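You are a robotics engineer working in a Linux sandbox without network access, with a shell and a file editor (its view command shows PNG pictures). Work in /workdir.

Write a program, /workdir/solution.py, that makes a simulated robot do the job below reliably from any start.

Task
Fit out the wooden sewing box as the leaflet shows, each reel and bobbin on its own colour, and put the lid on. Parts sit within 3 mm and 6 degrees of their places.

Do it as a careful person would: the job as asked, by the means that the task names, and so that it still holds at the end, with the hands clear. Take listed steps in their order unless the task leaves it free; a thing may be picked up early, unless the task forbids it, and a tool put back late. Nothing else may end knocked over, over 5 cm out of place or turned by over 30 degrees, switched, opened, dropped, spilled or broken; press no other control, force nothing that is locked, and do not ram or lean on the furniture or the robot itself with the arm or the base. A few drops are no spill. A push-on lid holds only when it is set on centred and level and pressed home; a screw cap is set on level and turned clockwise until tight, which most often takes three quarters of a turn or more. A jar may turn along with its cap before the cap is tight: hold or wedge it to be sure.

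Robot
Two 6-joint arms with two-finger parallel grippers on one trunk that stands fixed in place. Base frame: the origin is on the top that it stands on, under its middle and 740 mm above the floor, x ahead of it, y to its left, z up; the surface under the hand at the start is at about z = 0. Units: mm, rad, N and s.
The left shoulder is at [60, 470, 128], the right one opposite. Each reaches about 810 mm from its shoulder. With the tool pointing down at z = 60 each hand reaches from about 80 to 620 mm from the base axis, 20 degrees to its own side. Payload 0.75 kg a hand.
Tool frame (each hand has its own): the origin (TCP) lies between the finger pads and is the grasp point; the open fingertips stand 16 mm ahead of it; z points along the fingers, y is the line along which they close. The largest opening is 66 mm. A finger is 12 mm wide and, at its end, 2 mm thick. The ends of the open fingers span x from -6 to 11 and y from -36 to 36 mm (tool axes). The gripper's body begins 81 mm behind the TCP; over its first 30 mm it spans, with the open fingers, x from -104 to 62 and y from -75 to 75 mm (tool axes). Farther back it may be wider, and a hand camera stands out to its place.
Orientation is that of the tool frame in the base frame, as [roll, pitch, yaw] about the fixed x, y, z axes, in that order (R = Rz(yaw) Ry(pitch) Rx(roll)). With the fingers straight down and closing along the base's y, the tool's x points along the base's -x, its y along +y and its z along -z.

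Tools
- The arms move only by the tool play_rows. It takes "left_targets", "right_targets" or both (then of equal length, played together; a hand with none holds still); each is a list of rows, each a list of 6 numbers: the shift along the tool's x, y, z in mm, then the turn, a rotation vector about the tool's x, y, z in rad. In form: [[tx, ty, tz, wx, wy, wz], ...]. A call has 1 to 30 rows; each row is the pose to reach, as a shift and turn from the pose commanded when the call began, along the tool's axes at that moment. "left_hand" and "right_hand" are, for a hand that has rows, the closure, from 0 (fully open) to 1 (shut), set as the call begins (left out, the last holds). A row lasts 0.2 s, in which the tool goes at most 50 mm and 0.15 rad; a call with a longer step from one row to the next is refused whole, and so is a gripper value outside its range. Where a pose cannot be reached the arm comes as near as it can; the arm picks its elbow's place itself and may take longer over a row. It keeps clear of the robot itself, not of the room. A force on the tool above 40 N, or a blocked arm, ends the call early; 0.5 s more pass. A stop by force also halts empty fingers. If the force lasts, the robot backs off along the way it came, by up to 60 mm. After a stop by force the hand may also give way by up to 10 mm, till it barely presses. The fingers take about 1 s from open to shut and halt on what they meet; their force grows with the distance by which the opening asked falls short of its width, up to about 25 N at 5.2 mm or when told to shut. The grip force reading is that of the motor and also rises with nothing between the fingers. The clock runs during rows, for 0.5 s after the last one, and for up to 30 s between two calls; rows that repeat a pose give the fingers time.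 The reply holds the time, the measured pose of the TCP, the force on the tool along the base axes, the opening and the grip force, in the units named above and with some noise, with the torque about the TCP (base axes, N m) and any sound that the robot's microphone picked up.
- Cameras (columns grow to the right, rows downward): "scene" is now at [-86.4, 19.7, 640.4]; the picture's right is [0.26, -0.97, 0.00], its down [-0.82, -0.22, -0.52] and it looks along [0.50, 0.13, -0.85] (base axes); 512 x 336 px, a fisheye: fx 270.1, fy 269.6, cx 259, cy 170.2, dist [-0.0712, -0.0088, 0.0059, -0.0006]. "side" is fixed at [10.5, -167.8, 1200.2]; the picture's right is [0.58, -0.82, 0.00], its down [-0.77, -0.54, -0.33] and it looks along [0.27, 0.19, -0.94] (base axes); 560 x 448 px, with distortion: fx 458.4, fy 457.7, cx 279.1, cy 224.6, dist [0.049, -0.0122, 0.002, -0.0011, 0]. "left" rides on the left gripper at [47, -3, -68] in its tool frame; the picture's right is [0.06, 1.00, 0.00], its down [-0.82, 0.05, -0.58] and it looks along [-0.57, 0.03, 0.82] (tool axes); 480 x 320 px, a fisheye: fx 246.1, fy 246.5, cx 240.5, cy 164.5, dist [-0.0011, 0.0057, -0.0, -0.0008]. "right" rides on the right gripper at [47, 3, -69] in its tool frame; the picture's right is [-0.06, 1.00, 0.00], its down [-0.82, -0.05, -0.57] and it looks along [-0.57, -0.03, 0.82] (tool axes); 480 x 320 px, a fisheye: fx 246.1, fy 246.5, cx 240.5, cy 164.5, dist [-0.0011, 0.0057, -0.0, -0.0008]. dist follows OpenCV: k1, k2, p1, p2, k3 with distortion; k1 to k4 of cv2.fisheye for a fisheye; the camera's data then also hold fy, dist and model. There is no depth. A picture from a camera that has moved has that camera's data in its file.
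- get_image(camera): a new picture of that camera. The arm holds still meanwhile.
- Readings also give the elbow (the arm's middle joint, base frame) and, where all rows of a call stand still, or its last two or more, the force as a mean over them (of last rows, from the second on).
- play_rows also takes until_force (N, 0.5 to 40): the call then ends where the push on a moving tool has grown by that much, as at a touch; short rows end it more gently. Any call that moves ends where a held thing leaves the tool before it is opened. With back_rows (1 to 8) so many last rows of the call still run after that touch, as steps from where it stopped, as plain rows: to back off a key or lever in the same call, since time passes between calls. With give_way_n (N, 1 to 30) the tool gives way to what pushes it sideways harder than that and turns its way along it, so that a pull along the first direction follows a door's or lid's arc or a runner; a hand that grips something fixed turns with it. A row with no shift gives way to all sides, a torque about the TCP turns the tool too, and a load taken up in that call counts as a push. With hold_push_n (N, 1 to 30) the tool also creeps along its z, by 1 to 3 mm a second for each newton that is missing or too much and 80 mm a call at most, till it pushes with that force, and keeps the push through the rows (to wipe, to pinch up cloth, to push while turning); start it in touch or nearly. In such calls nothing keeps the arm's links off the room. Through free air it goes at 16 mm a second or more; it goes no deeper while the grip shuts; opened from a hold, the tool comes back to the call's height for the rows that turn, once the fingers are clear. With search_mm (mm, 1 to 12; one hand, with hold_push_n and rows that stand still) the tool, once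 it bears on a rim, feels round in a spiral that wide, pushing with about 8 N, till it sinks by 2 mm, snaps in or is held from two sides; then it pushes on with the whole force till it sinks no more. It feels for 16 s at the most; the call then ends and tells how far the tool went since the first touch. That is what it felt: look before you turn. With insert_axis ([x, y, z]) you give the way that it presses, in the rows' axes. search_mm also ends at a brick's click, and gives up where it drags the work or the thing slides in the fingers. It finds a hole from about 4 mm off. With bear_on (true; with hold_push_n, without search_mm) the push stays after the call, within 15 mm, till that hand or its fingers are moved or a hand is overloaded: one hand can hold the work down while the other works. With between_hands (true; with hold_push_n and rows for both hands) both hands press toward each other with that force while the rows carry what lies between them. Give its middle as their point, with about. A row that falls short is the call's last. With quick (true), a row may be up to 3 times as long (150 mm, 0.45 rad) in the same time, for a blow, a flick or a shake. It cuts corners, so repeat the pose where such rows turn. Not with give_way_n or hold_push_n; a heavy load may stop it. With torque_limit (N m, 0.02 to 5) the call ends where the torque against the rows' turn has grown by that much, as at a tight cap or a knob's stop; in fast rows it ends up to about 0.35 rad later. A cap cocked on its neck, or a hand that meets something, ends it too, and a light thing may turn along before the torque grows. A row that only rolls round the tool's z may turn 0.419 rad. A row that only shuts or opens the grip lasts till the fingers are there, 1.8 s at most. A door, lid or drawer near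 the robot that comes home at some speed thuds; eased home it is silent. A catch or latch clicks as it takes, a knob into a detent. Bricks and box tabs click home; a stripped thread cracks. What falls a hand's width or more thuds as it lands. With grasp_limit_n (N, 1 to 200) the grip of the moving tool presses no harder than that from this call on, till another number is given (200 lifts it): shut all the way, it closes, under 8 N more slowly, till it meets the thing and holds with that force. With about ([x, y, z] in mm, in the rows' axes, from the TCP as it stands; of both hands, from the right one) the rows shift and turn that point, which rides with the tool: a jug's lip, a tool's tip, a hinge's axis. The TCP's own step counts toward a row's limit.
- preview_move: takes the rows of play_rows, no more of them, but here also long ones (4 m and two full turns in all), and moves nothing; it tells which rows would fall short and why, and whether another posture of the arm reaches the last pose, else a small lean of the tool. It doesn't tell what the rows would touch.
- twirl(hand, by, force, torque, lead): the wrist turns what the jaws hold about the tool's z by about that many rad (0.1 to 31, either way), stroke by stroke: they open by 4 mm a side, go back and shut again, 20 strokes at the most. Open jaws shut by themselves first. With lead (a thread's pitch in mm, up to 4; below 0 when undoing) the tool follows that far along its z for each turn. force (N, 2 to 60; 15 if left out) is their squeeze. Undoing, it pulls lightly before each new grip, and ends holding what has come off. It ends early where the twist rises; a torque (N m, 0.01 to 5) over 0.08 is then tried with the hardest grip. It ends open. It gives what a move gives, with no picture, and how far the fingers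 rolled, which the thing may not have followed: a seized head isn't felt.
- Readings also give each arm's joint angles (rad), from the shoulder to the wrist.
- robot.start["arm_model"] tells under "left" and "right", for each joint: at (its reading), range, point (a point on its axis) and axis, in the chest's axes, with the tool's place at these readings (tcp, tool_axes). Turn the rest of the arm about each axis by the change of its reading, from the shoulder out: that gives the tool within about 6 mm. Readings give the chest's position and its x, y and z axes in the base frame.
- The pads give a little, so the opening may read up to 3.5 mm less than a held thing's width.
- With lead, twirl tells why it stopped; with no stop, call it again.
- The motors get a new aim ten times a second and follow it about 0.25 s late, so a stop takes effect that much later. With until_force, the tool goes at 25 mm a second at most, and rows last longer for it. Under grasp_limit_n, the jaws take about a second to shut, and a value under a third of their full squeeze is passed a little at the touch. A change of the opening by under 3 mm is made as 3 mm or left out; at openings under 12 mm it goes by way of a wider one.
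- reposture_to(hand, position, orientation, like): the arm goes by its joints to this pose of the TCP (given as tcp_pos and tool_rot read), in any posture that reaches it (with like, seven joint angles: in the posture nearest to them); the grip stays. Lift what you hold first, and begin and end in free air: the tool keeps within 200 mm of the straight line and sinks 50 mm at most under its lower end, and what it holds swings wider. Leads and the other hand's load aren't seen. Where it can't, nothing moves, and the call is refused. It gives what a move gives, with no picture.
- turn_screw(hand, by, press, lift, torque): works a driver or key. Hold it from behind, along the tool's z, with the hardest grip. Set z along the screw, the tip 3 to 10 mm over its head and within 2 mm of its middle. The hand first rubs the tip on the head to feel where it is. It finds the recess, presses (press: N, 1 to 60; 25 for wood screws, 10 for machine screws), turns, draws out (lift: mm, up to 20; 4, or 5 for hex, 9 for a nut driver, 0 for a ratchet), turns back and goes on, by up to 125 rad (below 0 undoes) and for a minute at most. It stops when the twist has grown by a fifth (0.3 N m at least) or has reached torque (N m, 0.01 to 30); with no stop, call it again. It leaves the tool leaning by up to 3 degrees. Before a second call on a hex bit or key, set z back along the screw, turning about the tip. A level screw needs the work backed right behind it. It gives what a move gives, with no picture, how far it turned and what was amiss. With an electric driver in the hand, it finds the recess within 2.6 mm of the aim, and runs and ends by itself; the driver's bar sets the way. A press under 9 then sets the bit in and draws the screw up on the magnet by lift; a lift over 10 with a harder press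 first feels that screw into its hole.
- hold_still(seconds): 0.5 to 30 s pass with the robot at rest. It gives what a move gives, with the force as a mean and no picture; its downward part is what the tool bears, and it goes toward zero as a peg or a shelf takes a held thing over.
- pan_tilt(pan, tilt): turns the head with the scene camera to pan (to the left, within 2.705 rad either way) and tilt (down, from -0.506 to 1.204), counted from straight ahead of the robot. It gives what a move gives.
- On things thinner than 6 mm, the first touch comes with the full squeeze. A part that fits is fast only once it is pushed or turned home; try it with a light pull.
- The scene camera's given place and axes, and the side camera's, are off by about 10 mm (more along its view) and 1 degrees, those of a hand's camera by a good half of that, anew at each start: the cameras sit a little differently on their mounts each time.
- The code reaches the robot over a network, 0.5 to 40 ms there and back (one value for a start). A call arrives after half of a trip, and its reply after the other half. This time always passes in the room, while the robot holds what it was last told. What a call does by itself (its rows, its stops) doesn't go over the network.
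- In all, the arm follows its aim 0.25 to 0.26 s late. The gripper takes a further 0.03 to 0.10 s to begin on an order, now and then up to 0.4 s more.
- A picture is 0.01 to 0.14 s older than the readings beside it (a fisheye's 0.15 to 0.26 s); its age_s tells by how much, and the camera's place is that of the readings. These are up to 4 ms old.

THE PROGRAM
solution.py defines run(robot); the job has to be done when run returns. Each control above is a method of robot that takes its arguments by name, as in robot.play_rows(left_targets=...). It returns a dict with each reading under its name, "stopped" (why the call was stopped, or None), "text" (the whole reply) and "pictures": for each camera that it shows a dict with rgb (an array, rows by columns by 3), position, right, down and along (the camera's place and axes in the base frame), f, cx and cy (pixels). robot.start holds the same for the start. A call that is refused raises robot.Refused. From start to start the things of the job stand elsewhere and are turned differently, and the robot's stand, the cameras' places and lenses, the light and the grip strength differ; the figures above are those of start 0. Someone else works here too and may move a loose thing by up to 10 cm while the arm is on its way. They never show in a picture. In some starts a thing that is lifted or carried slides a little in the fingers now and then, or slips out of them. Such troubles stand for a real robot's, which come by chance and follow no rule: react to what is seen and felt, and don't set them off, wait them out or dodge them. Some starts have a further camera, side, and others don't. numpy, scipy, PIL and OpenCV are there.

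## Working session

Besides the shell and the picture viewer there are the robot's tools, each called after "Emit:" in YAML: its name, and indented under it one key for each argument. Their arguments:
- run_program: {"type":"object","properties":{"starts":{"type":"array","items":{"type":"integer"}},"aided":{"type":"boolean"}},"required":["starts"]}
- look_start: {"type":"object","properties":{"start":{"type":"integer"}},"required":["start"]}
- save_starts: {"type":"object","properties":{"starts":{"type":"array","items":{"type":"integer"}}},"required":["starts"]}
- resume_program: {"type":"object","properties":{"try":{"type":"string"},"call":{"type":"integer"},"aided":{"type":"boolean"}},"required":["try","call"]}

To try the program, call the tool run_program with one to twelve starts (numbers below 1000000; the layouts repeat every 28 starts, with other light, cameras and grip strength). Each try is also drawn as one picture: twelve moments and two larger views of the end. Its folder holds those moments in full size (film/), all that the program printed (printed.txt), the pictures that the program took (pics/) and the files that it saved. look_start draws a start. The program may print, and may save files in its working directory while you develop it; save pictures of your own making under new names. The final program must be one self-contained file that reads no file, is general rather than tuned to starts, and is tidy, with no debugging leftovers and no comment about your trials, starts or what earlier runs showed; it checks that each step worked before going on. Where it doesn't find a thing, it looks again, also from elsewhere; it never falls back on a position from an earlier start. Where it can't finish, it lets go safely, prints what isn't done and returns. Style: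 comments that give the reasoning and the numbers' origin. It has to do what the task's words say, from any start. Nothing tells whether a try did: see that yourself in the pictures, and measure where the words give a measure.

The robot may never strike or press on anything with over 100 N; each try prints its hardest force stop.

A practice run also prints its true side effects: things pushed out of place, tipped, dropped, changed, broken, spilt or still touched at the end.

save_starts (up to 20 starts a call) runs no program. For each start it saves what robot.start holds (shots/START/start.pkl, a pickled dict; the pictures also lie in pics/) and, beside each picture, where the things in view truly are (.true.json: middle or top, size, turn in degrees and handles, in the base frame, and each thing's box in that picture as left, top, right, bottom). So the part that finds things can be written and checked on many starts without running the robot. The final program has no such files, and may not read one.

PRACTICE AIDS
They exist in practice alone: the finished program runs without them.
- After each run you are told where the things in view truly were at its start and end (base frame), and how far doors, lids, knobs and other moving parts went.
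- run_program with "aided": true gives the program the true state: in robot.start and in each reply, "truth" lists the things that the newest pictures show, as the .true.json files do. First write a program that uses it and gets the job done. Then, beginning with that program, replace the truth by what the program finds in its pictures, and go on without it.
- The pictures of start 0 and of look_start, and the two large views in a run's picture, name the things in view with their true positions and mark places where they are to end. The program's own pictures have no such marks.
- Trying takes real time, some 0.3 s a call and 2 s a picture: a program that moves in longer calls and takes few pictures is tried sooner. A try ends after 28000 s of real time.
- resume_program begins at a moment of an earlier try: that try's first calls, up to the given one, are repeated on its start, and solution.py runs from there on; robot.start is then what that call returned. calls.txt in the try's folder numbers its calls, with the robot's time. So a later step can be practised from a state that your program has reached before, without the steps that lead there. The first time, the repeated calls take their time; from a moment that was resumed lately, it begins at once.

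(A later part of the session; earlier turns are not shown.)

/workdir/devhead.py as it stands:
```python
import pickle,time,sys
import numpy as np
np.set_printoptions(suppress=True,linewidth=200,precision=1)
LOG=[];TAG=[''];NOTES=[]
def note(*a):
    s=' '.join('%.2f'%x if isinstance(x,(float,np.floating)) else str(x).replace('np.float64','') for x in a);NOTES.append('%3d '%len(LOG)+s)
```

```bash
cd /workdir; ls; wc -l src/*.py exp4.py devhead.py devtail.py dev.py; cat runs/017_start0/notes.txt | tail -80
```

```text
build
common.py
dev.py
devhead.py
devtail.py
exp1.py
exp2.py
exp3.py
exp4.py
explib.py
explib2.py
pics
py
runs
shots
solution.py
src
start0
tmp
  141 src/a_geom.py
  157 src/b_shape.py
  133 src/c_fit.py
   60 src/d_chain.py
  182 src/e_things.py
  255 src/f_arm.py
   39 src/g_box.py
  105 src/h_room.py
  184 src/i_plan.py
  167 src/j_worker.py
   17 src/k_find.py
  150 src/l_job.py
   24 exp4.py
    6 devhead.py
   38 devtail.py
   38 dev.py
 1696 total
  5 stopped in row 10 (left hand): the arm was blocked (upper arm on something outside); the commanded pose is now the measured one
 11 there is no clear way for the right arm
 11 there is no clear way for the right arm
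 11 == long divider right hand 5.15
 12 refit long divider 99 0.87 [-2.3 -2.1  0.3]
 13 refit long divider 97 0.45 [-0.4  0.3 -0.3]
 13 grasp [-0.9  0.3 -5.1] 3.00
 14 load 47 0.28 0.50 [ 1.4 -0.3  3.6  0.   0.1 -0. ] w 3.00
 15 load 32 0.62 0.88 [ 1.5  0.4 -1.5 -0.   0.   0. ] w 3.00
 16 refit long divider 173 0.49 [-0.4 -1.   1.3]
 17 refit long divider 167 0.45 [-0.1 -0.1  0.2]
 17 grasp [-0.2 -0.3  1.3] 3.00
 20 load 209 0.34 0.65 [ 2.3 -0.1 -2.2 -0.   0.1  0. ] w 3.00
 20 off [ 2.3  0.1 69.2] [-2.  -3.2 -0.1] [(907, (0.81)), (1277, (0.85))] [-2.5  3.8 -0.7]
 22 load 306 0.64 0.58 [ 0.1  0.  -0.1 -0.   0.  -0. ] w 3.00
 22 off [-1.1 -0.5 61.6] [-0.1 -0.  -0. ] [(866, (0.81)), (1209, (0.86))] [-6.3  6.8 -0.8]
 24 load 319 0.61 0.56 [-0.1 -0.1 -0.1 -0.   0.   0. ] w 3.00
 24 off [-0.3  1.6 44.1] [ 1.8  1.5 -0.1] [(795, (0.79)), (980, (0.84))] [-4.7  7.5 -0.5]
 26 load 299 0.63 0.59 [-0.   0.4 -0.   0.  -0.  -0. ] w 3.00
 26 off [0.4 1.7 4.5] [0.9 0.3 0.2] [(604, (0.81)), (842, (0.75))] [0.2 3.9 5.3]
 27 refit long divider 124 0.74 [ 0.5  0.2 -0.2]
 27 left [ 0.3  0.4 -0.2] [ 0.  0. -0.]
 27 == short divider right seat 7.37
 28 refit short divider 62 0.92 [-0.7 -2.8  0.5]
 29 refit short divider 96 0.95 [ 0.  -0.8  1.2]
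 29 grasp [-0.4  0.  -5.3] 3.00
 30 load 90 0.37 0.27 [-0.1  0.3 -0.3  0.   0.  -0. ] w 3.00
 33 load 155 0.61 0.60 [ 0.1 -0.2  1.1 -0.   0.  -0. ] w 3.00
 33 off [ 0.7 -0.  63.4] [0.6 0.6 0.7] [(1064, (0.81)), (1216, (0.75))] [-1.7 -8.6 -1. ]
 35 load 141 0.45 0.58 [-1.4 -0.2  0.4  0.  -0.   0. ] w 3.00
 35 off [ 1.7  0.8 57. ] [-0.  -0.7 -0.2] [(963, (0.78)), (1204, (0.75))] [ 2.7 10.1  1.1]
 37 load 239 0.64 0.71 [-0.   0.1  0.2 -0.   0.   0. ] w 3.00
 37 off [-0.8 -0.4 43.1] [ 0.5  0.5 -0.3] [(870, (0.71)), (1124, (0.75))] [-0.8 -1.3  1.9]
 39 load 111 0.86 0.88 [-0.  -0.3 -0.2 -0.  -0.   0. ] w 3.00
 39 off [ 0.2  0.  -1. ] [ 0.8  0.2 -0. ] [(651, (0.64)), (1082, (0.69))] [ 1.9  1.3 10.8]
 40 refit short divider 99 0.81 [ 0.1 -0.1  0.6]
 40 left [-0.1 -0.2  0.6] [-0.2 -0.  -0.2]
 40 == short divider right seat 1.28
 41 refit short divider 95 0.46 [-2.7 -1.7  0.4]
 42 refit short divider 103 0.39 [-0.5  0.4  0. ]
 42 grasp [ 0.8  0.3 -3.8] 3.00
 43 load 46 0.80 0.86 [ 0.   0.1 -0.1  0.  -0.   0. ] w 3.00
 46 load 143 0.42 0.53 [-0.2  0.3  0.3  0.   0.  -0. ] w 3.00
 46 off [ 0.9  0.8 63.4] [0.4 0.1 0.3] [(982, (0.81)), (877, (0.77))] [-3.4 -7.2  0.2]
 48 load 191 0.48 0.51 [-0.2  0.   0.   0.  -0.  -0. ] w 3.00
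 48 off [ 0.4  1.8 56.4] [ 0.4 -0.   0.2] [(936, (0.77)), (801, (0.78))] [ 5.8 13.8  1.9]
 50 load 207 0.28 0.53 [-4.3 -0.1 -1.5 -0.  -0.1 -0. ] w 3.00
 50 off [ 6.9 -1.7 51.2] [ 0.6 -4.4  0.4] [(876, (0.78)), (725, (0.76))] [0.2 2.7 4.2]
 52 load 141 0.48 0.56 [-0.2  0.  -0.1  0.  -0.  -0. ] w 3.00
 52 off [ 0.7  2.3 56.2] [0.3 0.  0.3] [(890, (0.77)), (798, (0.76))] [ -5.  -13.6  -3. ]
 54 load 171 0.27 0.54 [-3.  -0.3 -2.3  0.  -0.1  0. ] w 3.00
 54 off [ 1.9 -0.7 49.1] [-0.  -4.4 -0.4] [(847, (0.74)), (729, (0.78))] [ 1.1 -1.   4.8]
 54 TROUBLE the pose is out of reach
```

```bash
cd /workdir; cat src/a_geom.py src/b_shape.py src/c_fit.py
```

```text
import copy

import cv2
import numpy as np
from scipy.optimize import least_squares
from scipy.spatial.transform import Rotation

# ----------------------------------------------------------------------------------------------
# Poses (4 x 4 matrices, mm and rad) and cameras
# ----------------------------------------------------------------------------------------------
UP = np.array([0.0, 0.0, 1.0])
DEG = np.pi / 180
norm = np.linalg.norm


def unit(v):
    return v / np.maximum(norm(v, axis=-1, keepdims=True), 1e-12)


def wrap(angle, period=2 * np.pi):
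    return (angle + period / 2) % period - period / 2


def rot(w):
    return cv2.Rodrigues(np.array(w, float))[0]


def rotvec(R):
    return Rotation.from_matrix(R[:3, :3]).as_rotvec()


def pose(p=(0, 0, 0), R=None):
    T = np.eye(4)
    T[:3, 3] = p
    if R is not None:
        T[:3, :3] = R
    return T


def flat_pose(x, y, z=0.0, yaw=0.0):
    return pose((x, y, z), rot((0, 0, yaw)))


def inv(T):
    return pose(-T[:3, :3].T @ T[:3, 3], T[:3, :3].T)


def apply(T, P):
    return np.asarray(P, float) @ T[:3, :3].T + T[:3, 3]


def step(T, d):
    """T shifted by d[:3] and turned by d[3:] about its own origin, along the outer axes."""
    return pose(T[:3, 3] + d[:3], rot(d[3:]) @ T[:3, :3])


def gap(A, B):
    """The d for which step(B, d) is A."""
    return np.r_[A[:3, 3] - B[:3, 3], rotvec(A[:3, :3] @ B[:3, :3].T)]


def shifted(T, v):
    return pose(T[:3, 3] + v, T[:3, :3])


def raised(T, dz):
    return shifted(T, UP * dz)


def heading(T):
    return np.arctan2(T[1, 0], T[0, 0])


def lean(T):
    return np.arccos(np.clip(T[2, 2], -1, 1))


def skew(v):
    return np.array([[0, -v[2], v[1]], [v[2], 0, -v[0]], [-v[1], v[0], 0]])


class View:
    """One picture of a fisheye camera, with the best knowledge T of where the camera was."""

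    def __init__(self, picture):
        self.rgb = np.asarray(picture["rgb"])
        self.h, self.w = self.rgb.shape[:2]
        self.focal = np.array([picture["f"], picture["fy"]], float)
        self.f = self.focal[0]
        self.centre = np.array([picture["cx"], picture["cy"]], float)
        self.dist = np.array(picture["dist"], float)
        u, _, vt = np.linalg.svd(np.stack([picture[k] for k in ("right", "down", "along")], 1))
        self.T = pose(picture["position"], u @ vt)
        self.box_seen = None
        self.smooth = cv2.GaussianBlur(self.rgb.astype(np.float32), (0, 0), 0.6)
        # The lens's image circle ends about 1.1 rad off the axis.
        rows, cols = np.mgrid[:self.h, :self.w]
        self.free = np.hypot(cols - self.centre[0], rows - self.centre[1]) < 1.07 * self.bend(1.07) * self.f

    def bend(self, angle):
        a2, k = angle * angle, self.dist
        return 1 + a2 * (k[0] + a2 * (k[1] + a2 * (k[2] + a2 * k[3])))

    def pixels(self, Q):
        """Pixels of points given in the camera's own axes."""
        r = np.maximum(np.hypot(Q[..., 0], Q[..., 1]), 1e-9)
        angle = np.minimum(np.arctan2(r, Q[..., 2]), 1.5)
        return Q[..., :2] * (angle * self.bend(angle) / r)[..., None] * self.focal + self.centre

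    def project(self, P):
        return self.pixels(apply(inv(self.T), P))

    def rays(self, uv):
        """Unit rays of pixels, in the camera's own axes."""
        xy = (np.asarray(uv, float) - self.centre) / self.focal
        r = np.maximum(norm(xy, axis=-1), 1e-9)
        angle = r
        for _ in range(6):
            angle = r / self.bend(angle)
        return np.concatenate([xy * (np.sin(angle) / r)[..., None], np.cos(angle)[..., None]], -1)

    def on_level(self, uv, z):
        """Where the rays of pixels meet the level z."""
        d = self.rays(uv) @ self.T[:3, :3].T
        return self.T[:3, 3] + d * ((z - self.T[2, 3]) / np.minimum(d[..., 2:], -1e-3))

    def sees(self, uv, margin=2):
        """Which pixels lie in the picture and are not hidden by the robot."""
        col, row = np.round(uv[..., 0]).astype(int), np.round(uv[..., 1]).astype(int)
        inside = (col >= margin) & (col < self.w - margin) & (row >= margin) & (row < self.h - margin)
        return inside & self.free[np.clip(row, 0, self.h - 1), np.clip(col, 0, self.w - 1)]

    def sample(self, uv, image=None):
        """Values of the picture at pixels (an array of at most 32000 x 32000 x 2)."""
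        image = self.smooth if image is None else image
        uv = uv.astype(np.float32)
        if uv.ndim == 2:
            return self.sample(uv[None], image)[0]
        return cv2.remap(image, uv[..., 0], uv[..., 1], cv2.INTER_LINEAR, borderMode=cv2.BORDER_REPLICATE)


# ----------------------------------------------------------------------------------------------
# Shapes: things made of blocks and turned parts, which can be ray-cast and have edges
# ----------------------------------------------------------------------------------------------
# Colours of upward faces as the cameras show them where the table top reads TABLE. Only their
# ratios are used, so that brightness and colour cast drop out.
TABLE = (190, 180, 155)
WOOD = (190, 140, 80)
FELT = (135, 120, 90)
DIM = (60, 38, 15)
PAPER = (200, 185, 155)
BRASS = (170, 120, 30)
BLACK = (32, 30, 28)


class Shape:
    def __init__(self):
        self.blocks, self.segments, self.lines, self.rims = [], [], [], []
        self.solids, self.fixed, self.shiny = [], {}, False

    def solid(self, x, y, z, radius=0.0):
        """Room that the hands must keep out of: a block, grown sideways by radius."""
        self.solids.append([*np.mean([x, y, z], 1), *np.ptp([x, y, z], axis=1) / 2, radius])
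        return self

    def post(self, x, y, z, radius):
        return self.solid((x, x), (y, y), z, radius)

    def block(self, x, y, z, colour, shade=0.6, edges=True):
        """A block over the ranges x, y, z; its sides are darker than its top by shade."""
        self.blocks.append([x[0], y[0], z[0], x[1], y[1], z[1], *colour, shade])
        if edges:
            for a in (0, 1):
                for b in (0, 1):
                    self.line((x[0], y[a], z[b]), (x[1], y[a], z[b]))
                    self.line((x[a], y[0], z[b]), (x[a], y[1], z[b]))
                    self.line((x[a], y[b], z[0]), (x[a], y[b], z[1]))
        return self

    def line(self, a, b):
        self.lines.append([*a, *b])

    def turned(self, x, y, profile, colour, shade=0.6):
        """The surface that the (radius, z) points sweep about an upright axis through x, y."""
        for a, b in zip(profile, profile[1:]):
            self.segments.append([x, y, *a, *b, *colour, shade])
        for r, z in profile:
            if r > 0 and [x, y, r, z] not in self.rims:
                self.rims.append([x, y, r, z])
        return self

    def cast(self, eye, d):
        """Distance, colour and normal where rays from eye along d first meet the shape."""
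        n = len(d)
        best, look, normal = np.full(n, np.inf), np.zeros((n, 4)), np.zeros((n, 3))
        every = np.arange(n)
        d = np.where(np.abs(d) < 1e-9, 1e-9, d)
        if self.blocks:
            B = np.array(self.blocks, float)
            enter, leave = [], []
            for k in range(3):
                a, b = (B[:, k] - eye[k]) / d[:, k:k + 1], (B[:, k + 3] - eye[k]) / d[:, k:k + 1]
                enter.append(np.minimum(a, b))
                leave.append(np.maximum(a, b))
            t = np.maximum(np.maximum(enter[0], enter[1]), enter[2])
            t = np.where((t <= np.minimum(np.minimum(leave[0], leave[1]), leave[2])) & (t > 0), t, np.inf)
            i = t.argmin(1)
            axis = np.stack([e[every, i] for e in enter], 1).argmax(1)
            best, look = t[every, i], B[i, 6:]
            normal[every, axis] = -np.sign(d[every, axis])
        for x, y, segments, middle, reach in self.lathes():
            o = eye - (x, y, 0)
            to_middle = UP * middle - o
            near = np.flatnonzero(to_middle @ to_middle - (d @ to_middle) ** 2 < reach ** 2)
            if not len(near):
                continue
            e = d[near]
            dd, od, oo = (e[:, :2] ** 2).sum(1)[:, None], (e[:, :2] @ o[:2])[:, None], o[:2] @ o[:2]
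            r0, z0, r1, z1 = segments[:, 2:6].T
            level = np.abs(z1 - z0) < 1e-6
            slope = (r1 - r0) / np.where(level, 1, z1 - z0)
            r_eye, dz = r0 + slope * (o[2] - z0), e[:, 2:]
            a, b, c = dd - (slope * dz) ** 2, od - r_eye * slope * dz, oo - r_eye ** 2
            root = np.sqrt(np.maximum(b * b - a * c, 0))
            t = np.full(a.shape, np.inf)
            for sign in (-1, 1):
                s = (-b + sign * root) / np.where(np.abs(a) < 1e-12, 1e-12, a)
                z = o[2] + s * dz
                t = np.where((root > 0) & (s > 0) & (s < t) & ((z - z0) * (z - z1) <= 0) & ~level, s, t)
            s = (z0 - o[2]) / dz
            rr = oo + 2 * s * od + s * s * dd
            t = np.where(level & (s > 0) & ((rr - r0 ** 2) * (rr - r1 ** 2) <= 0), s, t)
            i = t.argmin(1)
            t = t[np.arange(len(near)), i]
            hit = t < best[near]
            i, t, e, near = i[hit], t[hit], e[hit], near[hit]
            out = unit((o + e * t[:, None])[:, :2])
            m = unit(np.c_[out * (z1 - z0)[i, None], (r0 - r1)[i]])
            best[near], look[near] = t, segments[i, 6:]
            normal[near] = -m * np.sign((m * e).sum(1))[:, None]
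        return best, look, normal

    def lathes(self):
        """The turned segments by axis, with a ball round each group to skip rays that miss it."""
        if not hasattr(self, "groups"):
            S, self.groups = np.array(self.segments, float).reshape(-1, 10), []
            for x, y in np.unique(S[:, :2], axis=0):
                G = S[(S[:, 0] == x) & (S[:, 1] == y)]
                z = G[:, [3, 5]]
                reach = np.hypot(G[:, [2, 4]].max(), np.ptp(z) / 2) + 0.1
                self.groups.append((x, y, G, (z.min() + z.max()) / 2, reach))
        return self.groups

    def edges(self, eye, spacing):
        """Points and tangents of all sharp edges, and of the outlines of turned parts from eye."""
        if spacing not in self.fixed:
            P, D = [np.zeros((0, 3))], [np.zeros((0, 3))]
            for line in np.array(self.lines, float):
                a, b = line[:3], line[3:]
                n = int(norm(b - a) / (1.5 * spacing))
                P.append(a + np.outer((np.arange(n) + 0.5) / max(n, 1), b - a))
                D.append(np.tile(unit(b - a), (n, 1)))
            for x, y, r, z in self.rims:
                n = max(8, int(2 * np.pi * r / spacing))
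                c, s = np.cos(np.arange(n) * 2 * np.pi / n), np.sin(np.arange(n) * 2 * np.pi / n)
                P.append(np.c_[x + r * c, y + r * s, np.full(n, z)])
                D.append(np.c_[-s, c, np.zeros(n)])
            self.fixed[spacing] = np.vstack(P), np.vstack(D)
        P, D = [[a] for a in self.fixed[spacing]]
        for x, y, r0, z0, r1, z1, *_ in self.segments:
            if z1 == z0:
                continue
            away, toward = np.hypot(eye[0] - x, eye[1] - y), np.arctan2(eye[1] - y, eye[0] - x)
            cos = (r0 + (r1 - r0) / (z1 - z0) * (eye[2] - z0)) / max(away, 1e-6)
            if abs(cos) >= 1:
                continue
            n = max(1, int(np.hypot(r1 - r0, z1 - z0) / spacing))
            for angle in (toward + np.arccos(cos), toward - np.arccos(cos)):
                c, s = np.cos(angle), np.sin(angle)
                a, b = np.array([x + r0 * c, y + r0 * s, z0]), np.array([x + r1 * c, y + r1 * s, z1])
                P.append(a + np.outer((np.arange(n) + 0.5) / n, b - a))
                D.append(np.tile(unit(b - a), (n, 1)))
        return np.vstack(P), np.vstack(D)


def cast(scene, eye, d):
    """Distance, shaded colour and index (-1: the table) of what rays meet in [(shape, pose), ...]."""
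    best = np.where(d[:, 2] < -1e-3, -eye[2] / np.minimum(d[:, 2], -1e-3), 1e4)
    colour, which = np.tile(np.array(TABLE, float), (len(d), 1)), np.full(len(d), -1)
    for i, (shape, T) in enumerate(scene):
        t, look, normal = shape.cast(apply(inv(T), eye), d @ T[:3, :3])
        hit = t < best
        facing_up = np.clip(normal[hit] @ T[2, :3], 0, 1)[:, None]
        colour[hit] = look[hit, :3] * (look[hit, 3:] + (1 - look[hit, 3:]) * facing_up)
        best[hit], which[hit] = t[hit], i
    return best, colour, which


# ----------------------------------------------------------------------------------------------
# Fitting a shape's edges to a picture
# ----------------------------------------------------------------------------------------------
# Brightness and two colour differences of log RGB. Shadows change only the first, so it counts less.
OPPONENT = np.array([[0.2, 0.2, 0.2], [0.9, -0.9, 0.0], [0.45, 0.45, -0.9]]).T


def tone(rgb):
    return np.log(np.asarray(rgb, np.float32) + 12) @ OPPONENT


class Edges:
    """Points P with tangents D on a thing's edges, and the change of tone expected across each.

    A shiny thing mirrors what is round it, so that any clear change will do for its edges."""

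    def __init__(self, view, P, D, change, shiny=False):
        self.view, self.P, self.D, self.change, self.shiny = view, P, D, change, shiny

    def __len__(self):
        return len(self.P)

    def where(self, T):
        uv = self.view.project(apply(T, self.P))
        along = unit(self.view.project(apply(T, self.P + 0.1 * self.D)) - uv)
        return uv, along, along[:, ::-1] * (1, -1)

    def profiles(self, T, reach):
        """Every half pixel across each edge: how fast the picture changes, and how well that suits."""
        uv, along, across = self.where(T)
        s = np.arange(-reach - 1.0, reach + 1.1, 0.5)
        line = uv[:, None] + across[:, None] * s[None, :, None]
        rgb = sum(self.view.sample(line + k * along[:, None]) for k in (-1.0, 0.0, 1.0)) / 3
        slope = rgb[:, 2:] - rgb[:, :-2]
        change = (slope / (rgb[:, 1:-1] + 12)) @ OPPONENT
        likeness = (unit(change) * unit(self.change)[:, None]).sum(2)
        # The edge lies where the plain values change fastest; the logarithm's peak is off to the dark side.
        strength = norm((slope / (rgb.mean(1, keepdims=True) + 12)) @ OPPONENT, axis=2)
        clear = np.minimum(1, norm(change, axis=2) / (0.1 * norm(self.change, axis=1))[:, None])
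        good = np.clip(strength / 0.03 - 0.3, 0, 1) if self.shiny else np.clip((likeness - 0.3) / 0.5, 0, 1) * clear
        return s[1:-1], strength, good * self.view.sees(line[:, 1:-1])

    def measure(self, T, reach):
        """For each edge the normal of the plane through the camera in which it is seen, and a weight."""
        s, strength, good = self.profiles(T, reach)
        inner = strength[:, 1:-1]
        peak = (inner >= strength[:, :-2]) & (inner > strength[:, 2:])
        score = peak * good[:, 1:-1] * np.sqrt(inner) * np.exp(-0.5 * (s[1:-1] / reach) ** 2)
        k, i, found = score.argmax(1) + 1, np.arange(len(self)), score.max(1) > 0
        a, b, c = strength[i, k - 1], strength[i, k], strength[i, k + 1]
        offset = s[k] + 0.25 * (a - c) / np.minimum(a - 2 * b + c, -1e-9) * found
        uv, along, across = self.where(T)
        uv = uv + across * offset[:, None]
        plane = unit(np.cross(self.view.rays(uv), self.view.rays(uv + along)))
        return plane @ self.view.T[:3, :3].T, found * good[i, k] ** 2

    def misfit(self, T, plane):
        """The edges' distances from their planes in pixels, and how a step of T changes them."""
        P = apply(T, self.P)
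        ray = P - self.view.T[:3, 3]
        plane = plane * (self.view.f / norm(ray, axis=1))[:, None]
        return (plane * ray).sum(1), np.c_[plane, np.cross(P - T[:3, 3], plane)]

    def slid(self, T, reach, turns=(0.0,)):
        """T after the slide and turn across the picture, within reach pixels, that suits the edges best."""
        uv, _, across = self.where(T)
        s, strength, good = self.profiles(T, 1.5 * reach)
        good = cv2.GaussianBlur((good * np.minimum(strength / 0.1, 1)).astype(np.float32), (0, 1), 2.5, sigmaY=0.01)
        grid = np.arange(-reach, reach + 0.1, 1.5)
        slides, best = np.stack(np.meshgrid(grid, grid), -1).reshape(-1, 2), (-1, None)
        for turn in turns:
            swing = turn * (uv - uv.mean(0))[:, ::-1] * (1, -1)
            k = np.round((slides @ across.T + (swing * across).sum(1) - s[0]) * 2).astype(int)
            score = good[np.arange(len(uv)), np.clip(k, 0, len(s) - 1)].mean(1)
            best = max(best, (score.max(), swing + slides[score.argmax()]), key=lambda b: b[0])
        R = Rotation.align_vectors(self.view.rays(uv + best[1]), self.view.rays(uv))[0].as_matrix()
        return self.view.T @ pose(R=R) @ inv(self.view.T) @ T


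def visible_edges(view, shape, T, others=(), spacing=2.5):
    """The edges of a shape at T that the view should show clearly, with the others in the way."""
    eye, to_camera = view.T[:3, 3], inv(view.T) @ T
    P, D = shape.edges(apply(inv(T), eye), spacing)
    Q = apply(to_camera, P)
    uv = view.pixels(Q)
    along = view.pixels(apply(to_camera, P + 0.1 * D)) - uv
    # An edge seen nearly end on (under 0.2 of its full size) has no clear direction.
    keep = view.sees(uv, 3) & (norm(along, axis=1) > 0.02 * view.f / norm(Q, axis=1))
    P, D, Q, uv, across = P[keep], D[keep], Q[keep], uv[keep], unit(along[keep])[:, ::-1] * (1, -1)
    scene = [(shape, T), *others]
    keep = cast(scene, eye, unit(Q) @ view.T[:3, :3].T)[0] > norm(Q, axis=1) - 0.7
    P, D, uv, across = P[keep], D[keep], uv[keep], across[keep]
    sides = np.vstack([uv + k * across for k in (-1.6, -0.4, 0.4, 1.6)])
    _, colour, which = cast(scene, eye, view.rays(sides) @ view.T[:3, :3].T)
    colour, own = tone(colour).reshape(4, -1, 3), (which.reshape(4, -1)[1:3] == 0).any(0)
    change = colour[2] - colour[1]
    # Another edge within 1.6 px would pull this one aside; a change under 0.1 is lost in the grain.
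    crowding = norm(colour[0] - colour[1], axis=1) + norm(colour[3] - colour[2], axis=1)
    keep = own & (norm(change, axis=1) > 0.1) & (crowding < 0.6 * norm(change, axis=1))
    keep &= view.sees(uv + 3 * across) & view.sees(uv - 3 * across)
    return Edges(view, P[keep], D[keep], change[keep], shape.shiny)


class Fit:
    """The pose T at which a thing's edges suit the pictures best.

    edges_at(T) lists the Edges in each picture, prior is the information (6 x 6) that the first
    guess carries, and each reach is one round that seeks the edges within so many pixels.
    The result holds the pictures' own information, the number of edges and the share that was met."""

    def __init__(self, edges_at, guess, prior, reaches=(6, 3, 2), begin=None):
        self.T, self.info, self.count, self.share = guess if begin is None else begin, np.zeros((6, 6)), 0, 0.0
        for reach in reaches:
            seen = [(e, *e.measure(self.T, reach)) for e in edges_at(self.T) if len(e)]
            if not seen:
                self.info, self.count, self.share = np.zeros((6, 6)), 0, 0.0
                return
            good = np.concatenate([w for _, _, w in seen])
            for _ in range(5):
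                r, J = (np.concatenate(a) for a in zip(*(e.misfit(self.T, plane) for e, plane, _ in seen)))
                # Cauchy weights. Neighbours share their errors, so each edge counts as good to 1 px only.
                w = good / (1 + (4 * r / reach) ** 2)
                self.info = J.T * w @ J
                pull = J.T @ (w * r) + prior @ gap(self.T, guess)
                self.T = step(self.T, -np.linalg.solve(self.info + prior, pull))
            self.count, self.share = len(r), np.mean((good > 0.3) & (np.abs(r) < 1))


def information(shift, turn):
    """The information of a pose known to so many mm and rad (one number each, or one for each axis)."""
    return np.diag(1 / np.r_[np.ones(3) * shift, np.ones(3) * turn] ** 2)
```

```bash
cd /workdir; cat src/d_chain.py src/e_things.py src/g_box.py
```

```text
# ----------------------------------------------------------------------------------------------
# The arms' geometry (from robot.start["arm_model"] and the task's figures)
# ----------------------------------------------------------------------------------------------
SHOULDER = {"left": np.array([60.0, 470.0, 128.0]), "right": np.array([60.0, -470.0, 128.0])}
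ELBOW_OUT, UPPER_ARM, FOREARM, HAND = 59.5, 300.0, 300.0, 199.8
# Of the seven readings the third is idle, and the left arm counts its turns about z the other way.
JOINTS = [0, 1, 3, 4, 5, 6]
SENSE = {"left": np.array([-1, 1, 1, -1, 1, -1]), "right": np.ones(6)}
# The joints' ranges, less a margin for the lead that the aim needs. Past 1.34 rad toward the
# middle the robot holds its waist back for its own safety; the elbow and the wrist stay bent.
RANGE = {"left": np.array([[-1.32, -1.73, 0.36, -2.97, 0.2, -2.97], [1.2, 1.14, 3.0, 2.97, 2.14, 2.97]]),
         "right": np.array([[-1.2, -1.73, 0.36, -2.97, 0.2, -2.97], [1.32, 1.14, 3.0, 2.97, 2.14, 2.97]])}
CAMERA = {"left": pose((47, -3, -68.85), rot((-0.4903, -0.4616, 1.4586))),
          "right": pose((47, 2.9, -68.5), rot((-0.4689, -0.4979, 1.5734)))}


def chain(side, q):
    """The tool's pose, and a point on each joint's axis with that axis."""
    R, p, points, axes = np.eye(3), SHOULDER[side], [], []
    links = ((0, 0, 0), (ELBOW_OUT, 0, UPPER_ARM), (0, 0, FOREARM), (0, 0, 0), (0, 0, 0), (0, 0, HAND))
    for angle, k, link in zip(q, (2, 1, 1, 2, 1, 2), links):
        points.append(p)
        axes.append(R[:, k])
        R = R @ rot(np.eye(3)[k] * angle)
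        p = p + R @ link
    return pose(p, R), np.array(points), np.array(axes)


def jacobian(side, q, point):
    """How a point that rides with the tool shifts, and the tool turns, with each joint."""
    _, points, axes = chain(side, q)
    return np.c_[np.cross(axes, point - points), axes].T


def joints_for(side, T):
    """The elbow-up joint angles for one or many tool poses; NaN where the wrist is out of reach."""
    wrist = T[..., :3, 3] - HAND * T[..., :3, 2] - SHOULDER[side]
    out, high, upper = np.hypot(wrist[..., 0], wrist[..., 1]), wrist[..., 2], np.hypot(ELBOW_OUT, UPPER_ARM)
    cos = (out ** 2 + high ** 2 - upper ** 2 - FOREARM ** 2) / (2 * upper * FOREARM)
    bend, crook = np.arccos(np.where(np.abs(cos) < 1, cos, np.nan)), np.arctan2(ELBOW_OUT, UPPER_ARM)
    waist = np.arctan2(wrist[..., 1], wrist[..., 0])
    shoulder = np.arctan2(out, high) - np.arctan2(FOREARM * np.sin(bend), upper + FOREARM * np.cos(bend)) - crook
    c, s = np.cos(waist)[..., None], np.sin(waist)[..., None]
    x, y, z = c * T[..., 0, :3] + s * T[..., 1, :3], c * T[..., 1, :3] - s * T[..., 0, :3], T[..., 2, :3]
    c, s = np.cos(shoulder + bend + crook)[..., None], np.sin(shoulder + bend + crook)[..., None]
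    x, z = c * x - s * z, s * x + c * z
    return np.stack([waist, shoulder, bend + crook, np.arctan2(y[..., 2], x[..., 2]),
                     np.arccos(np.clip(z[..., 2], -1, 1)), np.arctan2(z[..., 1], -z[..., 0])], -1)


def slack(side, q):
    """How far the joints are from the nearest end of a range; below zero where they are past it."""
    return np.nan_to_num(np.minimum(q - RANGE[side][0], RANGE[side][1] - q).min(-1), nan=-1.0)


def pointing(yaw=0.0, tilt=0.0):
    """The tool's axes: the hand camera looks toward yaw, and the fingers swing that way by tilt."""
    return rot((0, 0, yaw)) @ rot((0, np.pi - tilt, 0))


# ----------------------------------------------------------------------------------------------
# The kit. Sizes in mm, as measured in hand-camera pictures; z = 0 is each thing's underside.
# ----------------------------------------------------------------------------------------------
COLOURS = {"yellow": (195, 150, 25), "green": (45, 110, 50), "blue": (45, 65, 130), "red": (160, 40, 35)}
# Places in the box, as the leaflet shows them: x along it, y toward the side with the reels.
FLOOR, BLOCK_TOP, POST_TOP, LINER_TOP, RIM = 10.3, 38.0, 29.7, 62.1, 67.7
REEL_PEGS = {"yellow": (-68, 44), "green": (68, 44), "blue": (108, 44), "red": (-108, 44)}
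BOBBIN_PINS = {"yellow": (19, 63), "green": (-19, 25), "blue": (19, 25), "red": (-19, 63)}
TAPE_RING, CUSHION_RING, NEEDLE_SOCKET, THIMBLE_POST = (88, -44), (-88, -44), (20, -44), (-20, -44)


def box_shape():
    s, slot = Shape(), 2.15
    s.block((-135, 135), (-91, 91), (2.7, FLOOR), FELT, edges=False).solid((-135, 135), (-91, 91), (0, FLOOR))
    for k in (-1, 1):
        s.block((-140, 140), sorted((k * 90.7, k * 96)), (2.7, RIM), WOOD, 0.5)
        s.block(sorted((k * 134.7, k * 140)), (-90.7, 90.7), (2.7, RIM), WOOD, 0.5)
        for x in ((-134.7, -44 - slot), (-44 + slot, 44 - slot), (44 + slot, 134.7)):
            s.block(x, sorted((k * 86, k * 90.7)), (FLOOR, LINER_TOP), WOOD, 0.5)
        for y in ((-86, -slot), (slot, 86)):
            s.block(sorted((k * 130, k * 134.7)), y, (FLOOR, LINER_TOP), WOOD, 0.5)
        # The slots for the dividers lie in shadow.
        for x in (-44, 44):
            s.block((x - slot, x + slot), sorted((k * 86.1, k * 90.7)), (FLOOR, 59), DIM, 0.5, False)
        s.block(sorted((k * 130.1, k * 134.7)), (-slot, slot), (FLOOR, 59), DIM, 0.5, False)
        for x, y, top in ((130, 86, LINER_TOP), (135, 91, RIM)):
            s.solid((-140, 140), (k * y, k * 96), (0, top)).solid((k * x, k * 140), (-96, 96), (0, top))
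    s.block((-38, 38), (6, 82), (FLOOR, BLOCK_TOP), WOOD, 0.45).solid((-38, 38), (6, 82), (0, BLOCK_TOP))
    for colour, (x, y) in REEL_PEGS.items():
        s.turned(x, y, [(17.1, FLOOR + 0.2), (5.3, FLOOR + 0.2)], COLOURS[colour])
        s.turned(x, y, [(2.8, FLOOR), (2.8, 42.3), (1.6, 43.8), (0, 43.8)], WOOD).post(x, y, (0, 44), 3)
    for colour, (x, y) in BOBBIN_PINS.items():
        s.turned(x, y, [(13.7, BLOCK_TOP + 0.2), (4.3, BLOCK_TOP + 0.2)], COLOURS[colour])
        s.turned(x, y, [(2.3, BLOCK_TOP), (2.3, 50.8), (1.3, 51.8), (0, 51.8)], BRASS).post(x, y, (0, 52), 3)
    for place, inner, outer, top in ((TAPE_RING, 25.35, 29.1, 18.4), (CUSHION_RING, 25.35, 29.1, 18.4),
                                     (NEEDLE_SOCKET, 10.25, 13.45, 30.3)):
        s.turned(*place, [(outer, FLOOR), (outer, top), (inner, top), (inner, FLOOR)], WOOD, 0.45)
        s.post(*place, (0, top), outer)
    s.turned(*THIMBLE_POST, [(11.9, FLOOR), (11.9, POST_TOP), (5, POST_TOP), (5, 46.8), (0, 46.8)], WOOD, 0.5)
    return s.post(*THIMBLE_POST, (0, POST_TOP), 12).post(*THIMBLE_POST, (0, 47), 5)


def rack_shape():
    s, colour = Shape(), (185, 150, 100)
    s.block((-75, 75), (-48, 48), (0, 8), colour, 0.55).solid((-75, 75), (-48, 48), (0, 8))
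    for x in (-55, 55):
        for y in ((-48, -34.4), (-29.6, -2.4), (2.4, 29.6), (34.4, 48)):
            s.block((x - 8, x + 8), y, (8, 26), colour, 0.55)
        s.solid((x - 8, x + 8), (-48, 48), (0, 26))
    return s


def board_shape():
    """The board that the bobbins come on, with its row of pins, row of pegs, post and ring."""
    s, colour = Shape(), (205, 160, 95)
    s.block((-104, 104), (-123, 123), (0, 8), colour, 0.55).solid((-104, 104), (-123, 123), (0, 8))
    for y in (-90, -30, 30, 90):
        s.post(8, y, (0, 26), 3).post(76, y, (0, 26), 3)
    s.turned(-62, -23, [(13.5, 8), (13.5, 20), (10.5, 20), (10.5, 8)], colour, 0.45)
    return s.post(-62, -23, (0, 22), 14).post(-61, 28, (0, 24), 6)


def leaflet_shape():
    """The card, drawn lying flat, with its pictures; LEAFLET_LEAN stands it up, facing along -x."""
    s, dark, pale = Shape(), (115, 85, 50), (165, 135, 105)
    s.block((-208, 208), (4, 305), (-2, 0), PAPER).solid((-208, 208), (0, 305), (-40, 0))
    for u, v, colour in (((-168, -96), (197, 247), dark), ((-33, 37), (197, 247), pale), ((99, 169), (197, 247), pale),
                         ((-168, -96), (109, 159), pale), ((-64, 69), (102, 163), pale), ((99, 169), (109, 159), pale),
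                         ((-168, -98), (21, 72), pale), ((-42, 48), (25, 87), dark), ((86, 186), (16, 84), dark),
                         ((-196, 107), (279, 297), (140, 128, 112))):
        s.block(u, v, (0, 0.01), colour)
    return s


class Part(Shape):
    """A shape that gets picked up and fitted.

    width: between the pads. holds: places (x, z) on it for the pads, the best first.
    entry: how far above its seat it first meets the box, and at what height it is surely in.
    drop: how far above its seat it is let go."""

    def __init__(self, width, height, holds, entry, drop, half_length=0.0):
        super().__init__()
        self.width, self.height, self.holds, self.half_length = width, height, holds, half_length
        self.entry, self.drop = entry, drop
        self.round, self.flips = not half_length, False
        if self.round:
            self.post(0, 0, (0, height), width / 2)

    def outline(self, profile, colour, shade=0.6):
        return self.turned(0, 0, profile, colour, shade)


def reel_shape(colour):
    s = Part(28, 44, [(0, 35), (0, 27)], entry=(33.5, 30), drop=3)
    s.flips = True
    for z, k in ((0, 1), (44, -1)):
        s.outline([(3.25, z), (4.4, z)], WOOD).outline([(4.4, z), (11.3, z)], colour)
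        s.outline([(11.3, z), (13.9, z + k * 0.5), (13.9, z + k * 3.05), (12.95, z + k * 3.05)], WOOD, 0.7)
    return s.outline([(3.25, 0), (3.25, 44)], DIM).outline([(12.95, 3.05), (12.95, 40.95)], colour, 0.5)


def bobbin_shape(colour):
    s = Part(20.4, 12, [(0, 10)], entry=(13.8, 9.5), drop=3)
    s.flips = True
    s.outline([(2.9, 12), (10.15, 12), (10.15, 11), (9.65, 11), (9.65, 1), (10.15, 1)], colour, 0.6)
    return s.outline([(10.15, 1), (10.15, 0), (2.9, 0)], colour, 0.4).outline([(2.9, 0), (2.9, 12)], DIM)


def tape_shape():
    s = Part(48.5, 21, [(0, 18.5)], entry=(8.1, 7.5), drop=5.5)
    s.outline([(0, 0), (22, 0), (24.25, 1.7), (24.25, 17.1), (20.8, 20.5), (7.7, 20.5)], (200, 85, 105), 0.7)
    return s.outline([(7.7, 20.5), (7.7, 21), (0, 21)], (200, 190, 170))


def needle_case_shape():
    s, brown = Part(17.5, 50.5, [(0, 40), (0, 31)], entry=(20, 15), drop=3), (85, 50, 28)
    s.outline([(0, 0), (7.3, 0), (8.6, 1.5), (8.6, 31), (8.75, 31)], brown, 0.7)
    s.outline([(8.75, 31), (8.75, 34)], BRASS, 0.8)
    return s.outline([(8.75, 34), (8.75, 45.8), (7.3, 49), (0, 50.5)], brown, 0.7)


def thimble_shape():
    s = Part(18, 22, [(0, 14)], entry=(17, 11), drop=2)
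    s.shiny = True
    s.outline([(8.3, 0), (9.6, 0), (9.5, 2), (6.5, 20.8), (0, 22)], (150, 138, 130), 0.7)
    return s.outline([(8.3, 0), (5.5, 20)], (90, 82, 76))


def pincushion_shape():
    s = Part(48.6, 34.5, [(0, 19.5)], entry=(8.1, 7.5), drop=5)
    s.outline([(0, 0), (12, 0), (17.5, 2.5), (21, 5.5), (23, 9), (24.3, 14), (24.3, 18), (23.6, 22), (22, 27),
               (19.5, 30), (16.5, 32), (12, 33.7), (7.1, 34.5)], (140, 30, 30), 0.8)
    return s.outline([(7.1, 34.5), (0, 34.5)], (45, 90, 45))


def divider_shape(half_length, notches, notched_above):
    holds = [(x, 36.5) for x in (0, -20, 20, -35, 35, -55, 55, -66, 66) if not notched_above or abs(abs(x) - 44) > 15]
    s, colour = Part(4, 44, holds, entry=(57.5, 48), drop=2, half_length=half_length), (185, 150, 100)
    whole, cut = ((0, 22), (22, 44)) if notched_above else ((22, 44), (0, 22))
    s.block((-half_length, half_length), (-2, 2), whole, colour, 0.55)
    ends = [-half_length, *[x + k * 2.3 for x in notches for k in (-1, 1)], half_length]
    for x in zip(ends[::2], ends[1::2]):
        s.block(x, (-2, 2), cut, colour, 0.55)
    return s.solid((-half_length, half_length), (-2, 2), (0, 44))


def lid_shape():
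    s, colour = Part(28, 36, [(0, 26)], entry=(6, 2), drop=0, half_length=134), (200, 150, 90)
    for k in (-1, 1):
        s.block((-134, 134), sorted((k * 69.9, k * 89.8)), (0, 7), colour, 0.5)
        s.block(sorted((k * 114, k * 134)), (-69.9, 69.9), (0, 7), colour, 0.5)
    s.block((-11, 11), (-69.9, 69.9), (0, 7), colour, 0.5).solid((-134, 134), (-90, 90), (0, 7)).post(0, 0, (0, 37), 14)
    return s.outline([(7, 7), (7, 13.2), (12.4, 19), (14.1, 24), (13.9, 29), (11.2, 34.2), (0, 36)], (75, 45, 28), 0.8)


BOX, RACK, BOARD, LEAFLET, LID = box_shape(), rack_shape(), board_shape(), leaflet_shape(), lid_shape()
LONG_DIVIDER, SHORT_DIVIDER = divider_shape(133.8, (-44, 44), True), divider_shape(89.8, (0,), False)
LEAFLET_LEAN = pose(R=rot((0, 0, -np.pi / 2)) @ rot((60 * DEG, 0, 0)))


class Thing:
    """A shape in the room at the pose T (None while unknown), perhaps with a seat in the box."""

    def __init__(self, name, shape, seat=None):
        self.name, self.shape, self.seat = name, shape, seat
        self.T, self.seated = None, False


def kit():
    """The things to fit, in the leaflet's order."""
    things = [Thing("long divider", LONG_DIVIDER, flat_pose(0, 0, FLOOR))]
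    things += [Thing("short divider", SHORT_DIVIDER, flat_pose(x, 0, FLOOR, np.pi / 2)) for x in (-44, 44)]
    things += [Thing(c + " reel", reel_shape(COLOURS[c]), flat_pose(*p, FLOOR)) for c, p in REEL_PEGS.items()]
    things += [Thing(c + " bobbin", bobbin_shape(COLOURS[c]), flat_pose(*p, BLOCK_TOP)) for c, p in BOBBIN_PINS.items()]
    return things + [Thing("tape measure", tape_shape(), flat_pose(*TAPE_RING, FLOOR)),
                     Thing("needle case", needle_case_shape(), flat_pose(*NEEDLE_SOCKET, FLOOR)),
                     Thing("thimble", thimble_shape(), flat_pose(*THIMBLE_POST, POST_TOP)),
                     Thing("pincushion", pincushion_shape(), flat_pose(*CUSHION_RING, FLOOR)),
                     Thing("lid", LID, flat_pose(0, 0, LINER_TOP))]


def see_box(rig, arm, view, others=(), slide=0):
    """Fit the box to a hand camera's picture and calibrate by it. Returns the fit, or None if it isn't there."""
    view.T, guess = rig.camera(arm.side, view.q), rig.box()
    seen = inv(view.T) @ guess

    def misfit(x):
        return gap(rig.camera(arm.side, view.q, x) @ seen, rig.box(x))

    # What the calibration can't explain: 0.3 mm and 1 mrad at the camera.
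    lever = np.eye(6)
    lever[:3, 3:] = -skew(guess[:3, 3] - view.T[:3, 3])
    play = lever @ np.linalg.inv(information(0.3, 0.001)) @ lever.T
    J = rig.slope(misfit, rig.x)[1]
    prior = np.linalg.inv(J @ rig.P @ J.T + play + np.linalg.inv(information((3, 3, 0.1), (1e-4, 1e-4, 0.02))))
    begin = guess
    if slide:
        edges = visible_edges(view, BOX, guess, others, 5)
        begin = edges.slid(guess, slide, np.linspace(-0.075, 0.075, 11)) if len(edges) > 50 else guess
    fit = Fit(lambda T: [visible_edges(view, BOX, T, others)], guess, prior, (10, 6, 3, 2) if slide else (4, 2), begin)
    if fit.count < 150 or fit.share < 0.55:
        return None
    seen, noise = inv(view.T) @ fit.T, np.linalg.inv(fit.info + information(50, 0.2)) + play
    rig.loosen_box(0.1)
    fit.surprise = rig.surprise(misfit, noise)
    if fit.surprise > 25:
        rig.loosen_box(10)
    rig.learn(misfit, noise)
    view.box_seen = seen
    anchor(rig, arm, view)
    return fit


def anchor(rig, arm, view):
    """Near the box, the picture tells better where the hand is than the calibration does."""
    if view.box_seen is not None:
        view.T = rig.box() @ inv(view.box_seen)
        arm.tweak = view.T @ inv(rig.camera(arm.side, view.q))
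```

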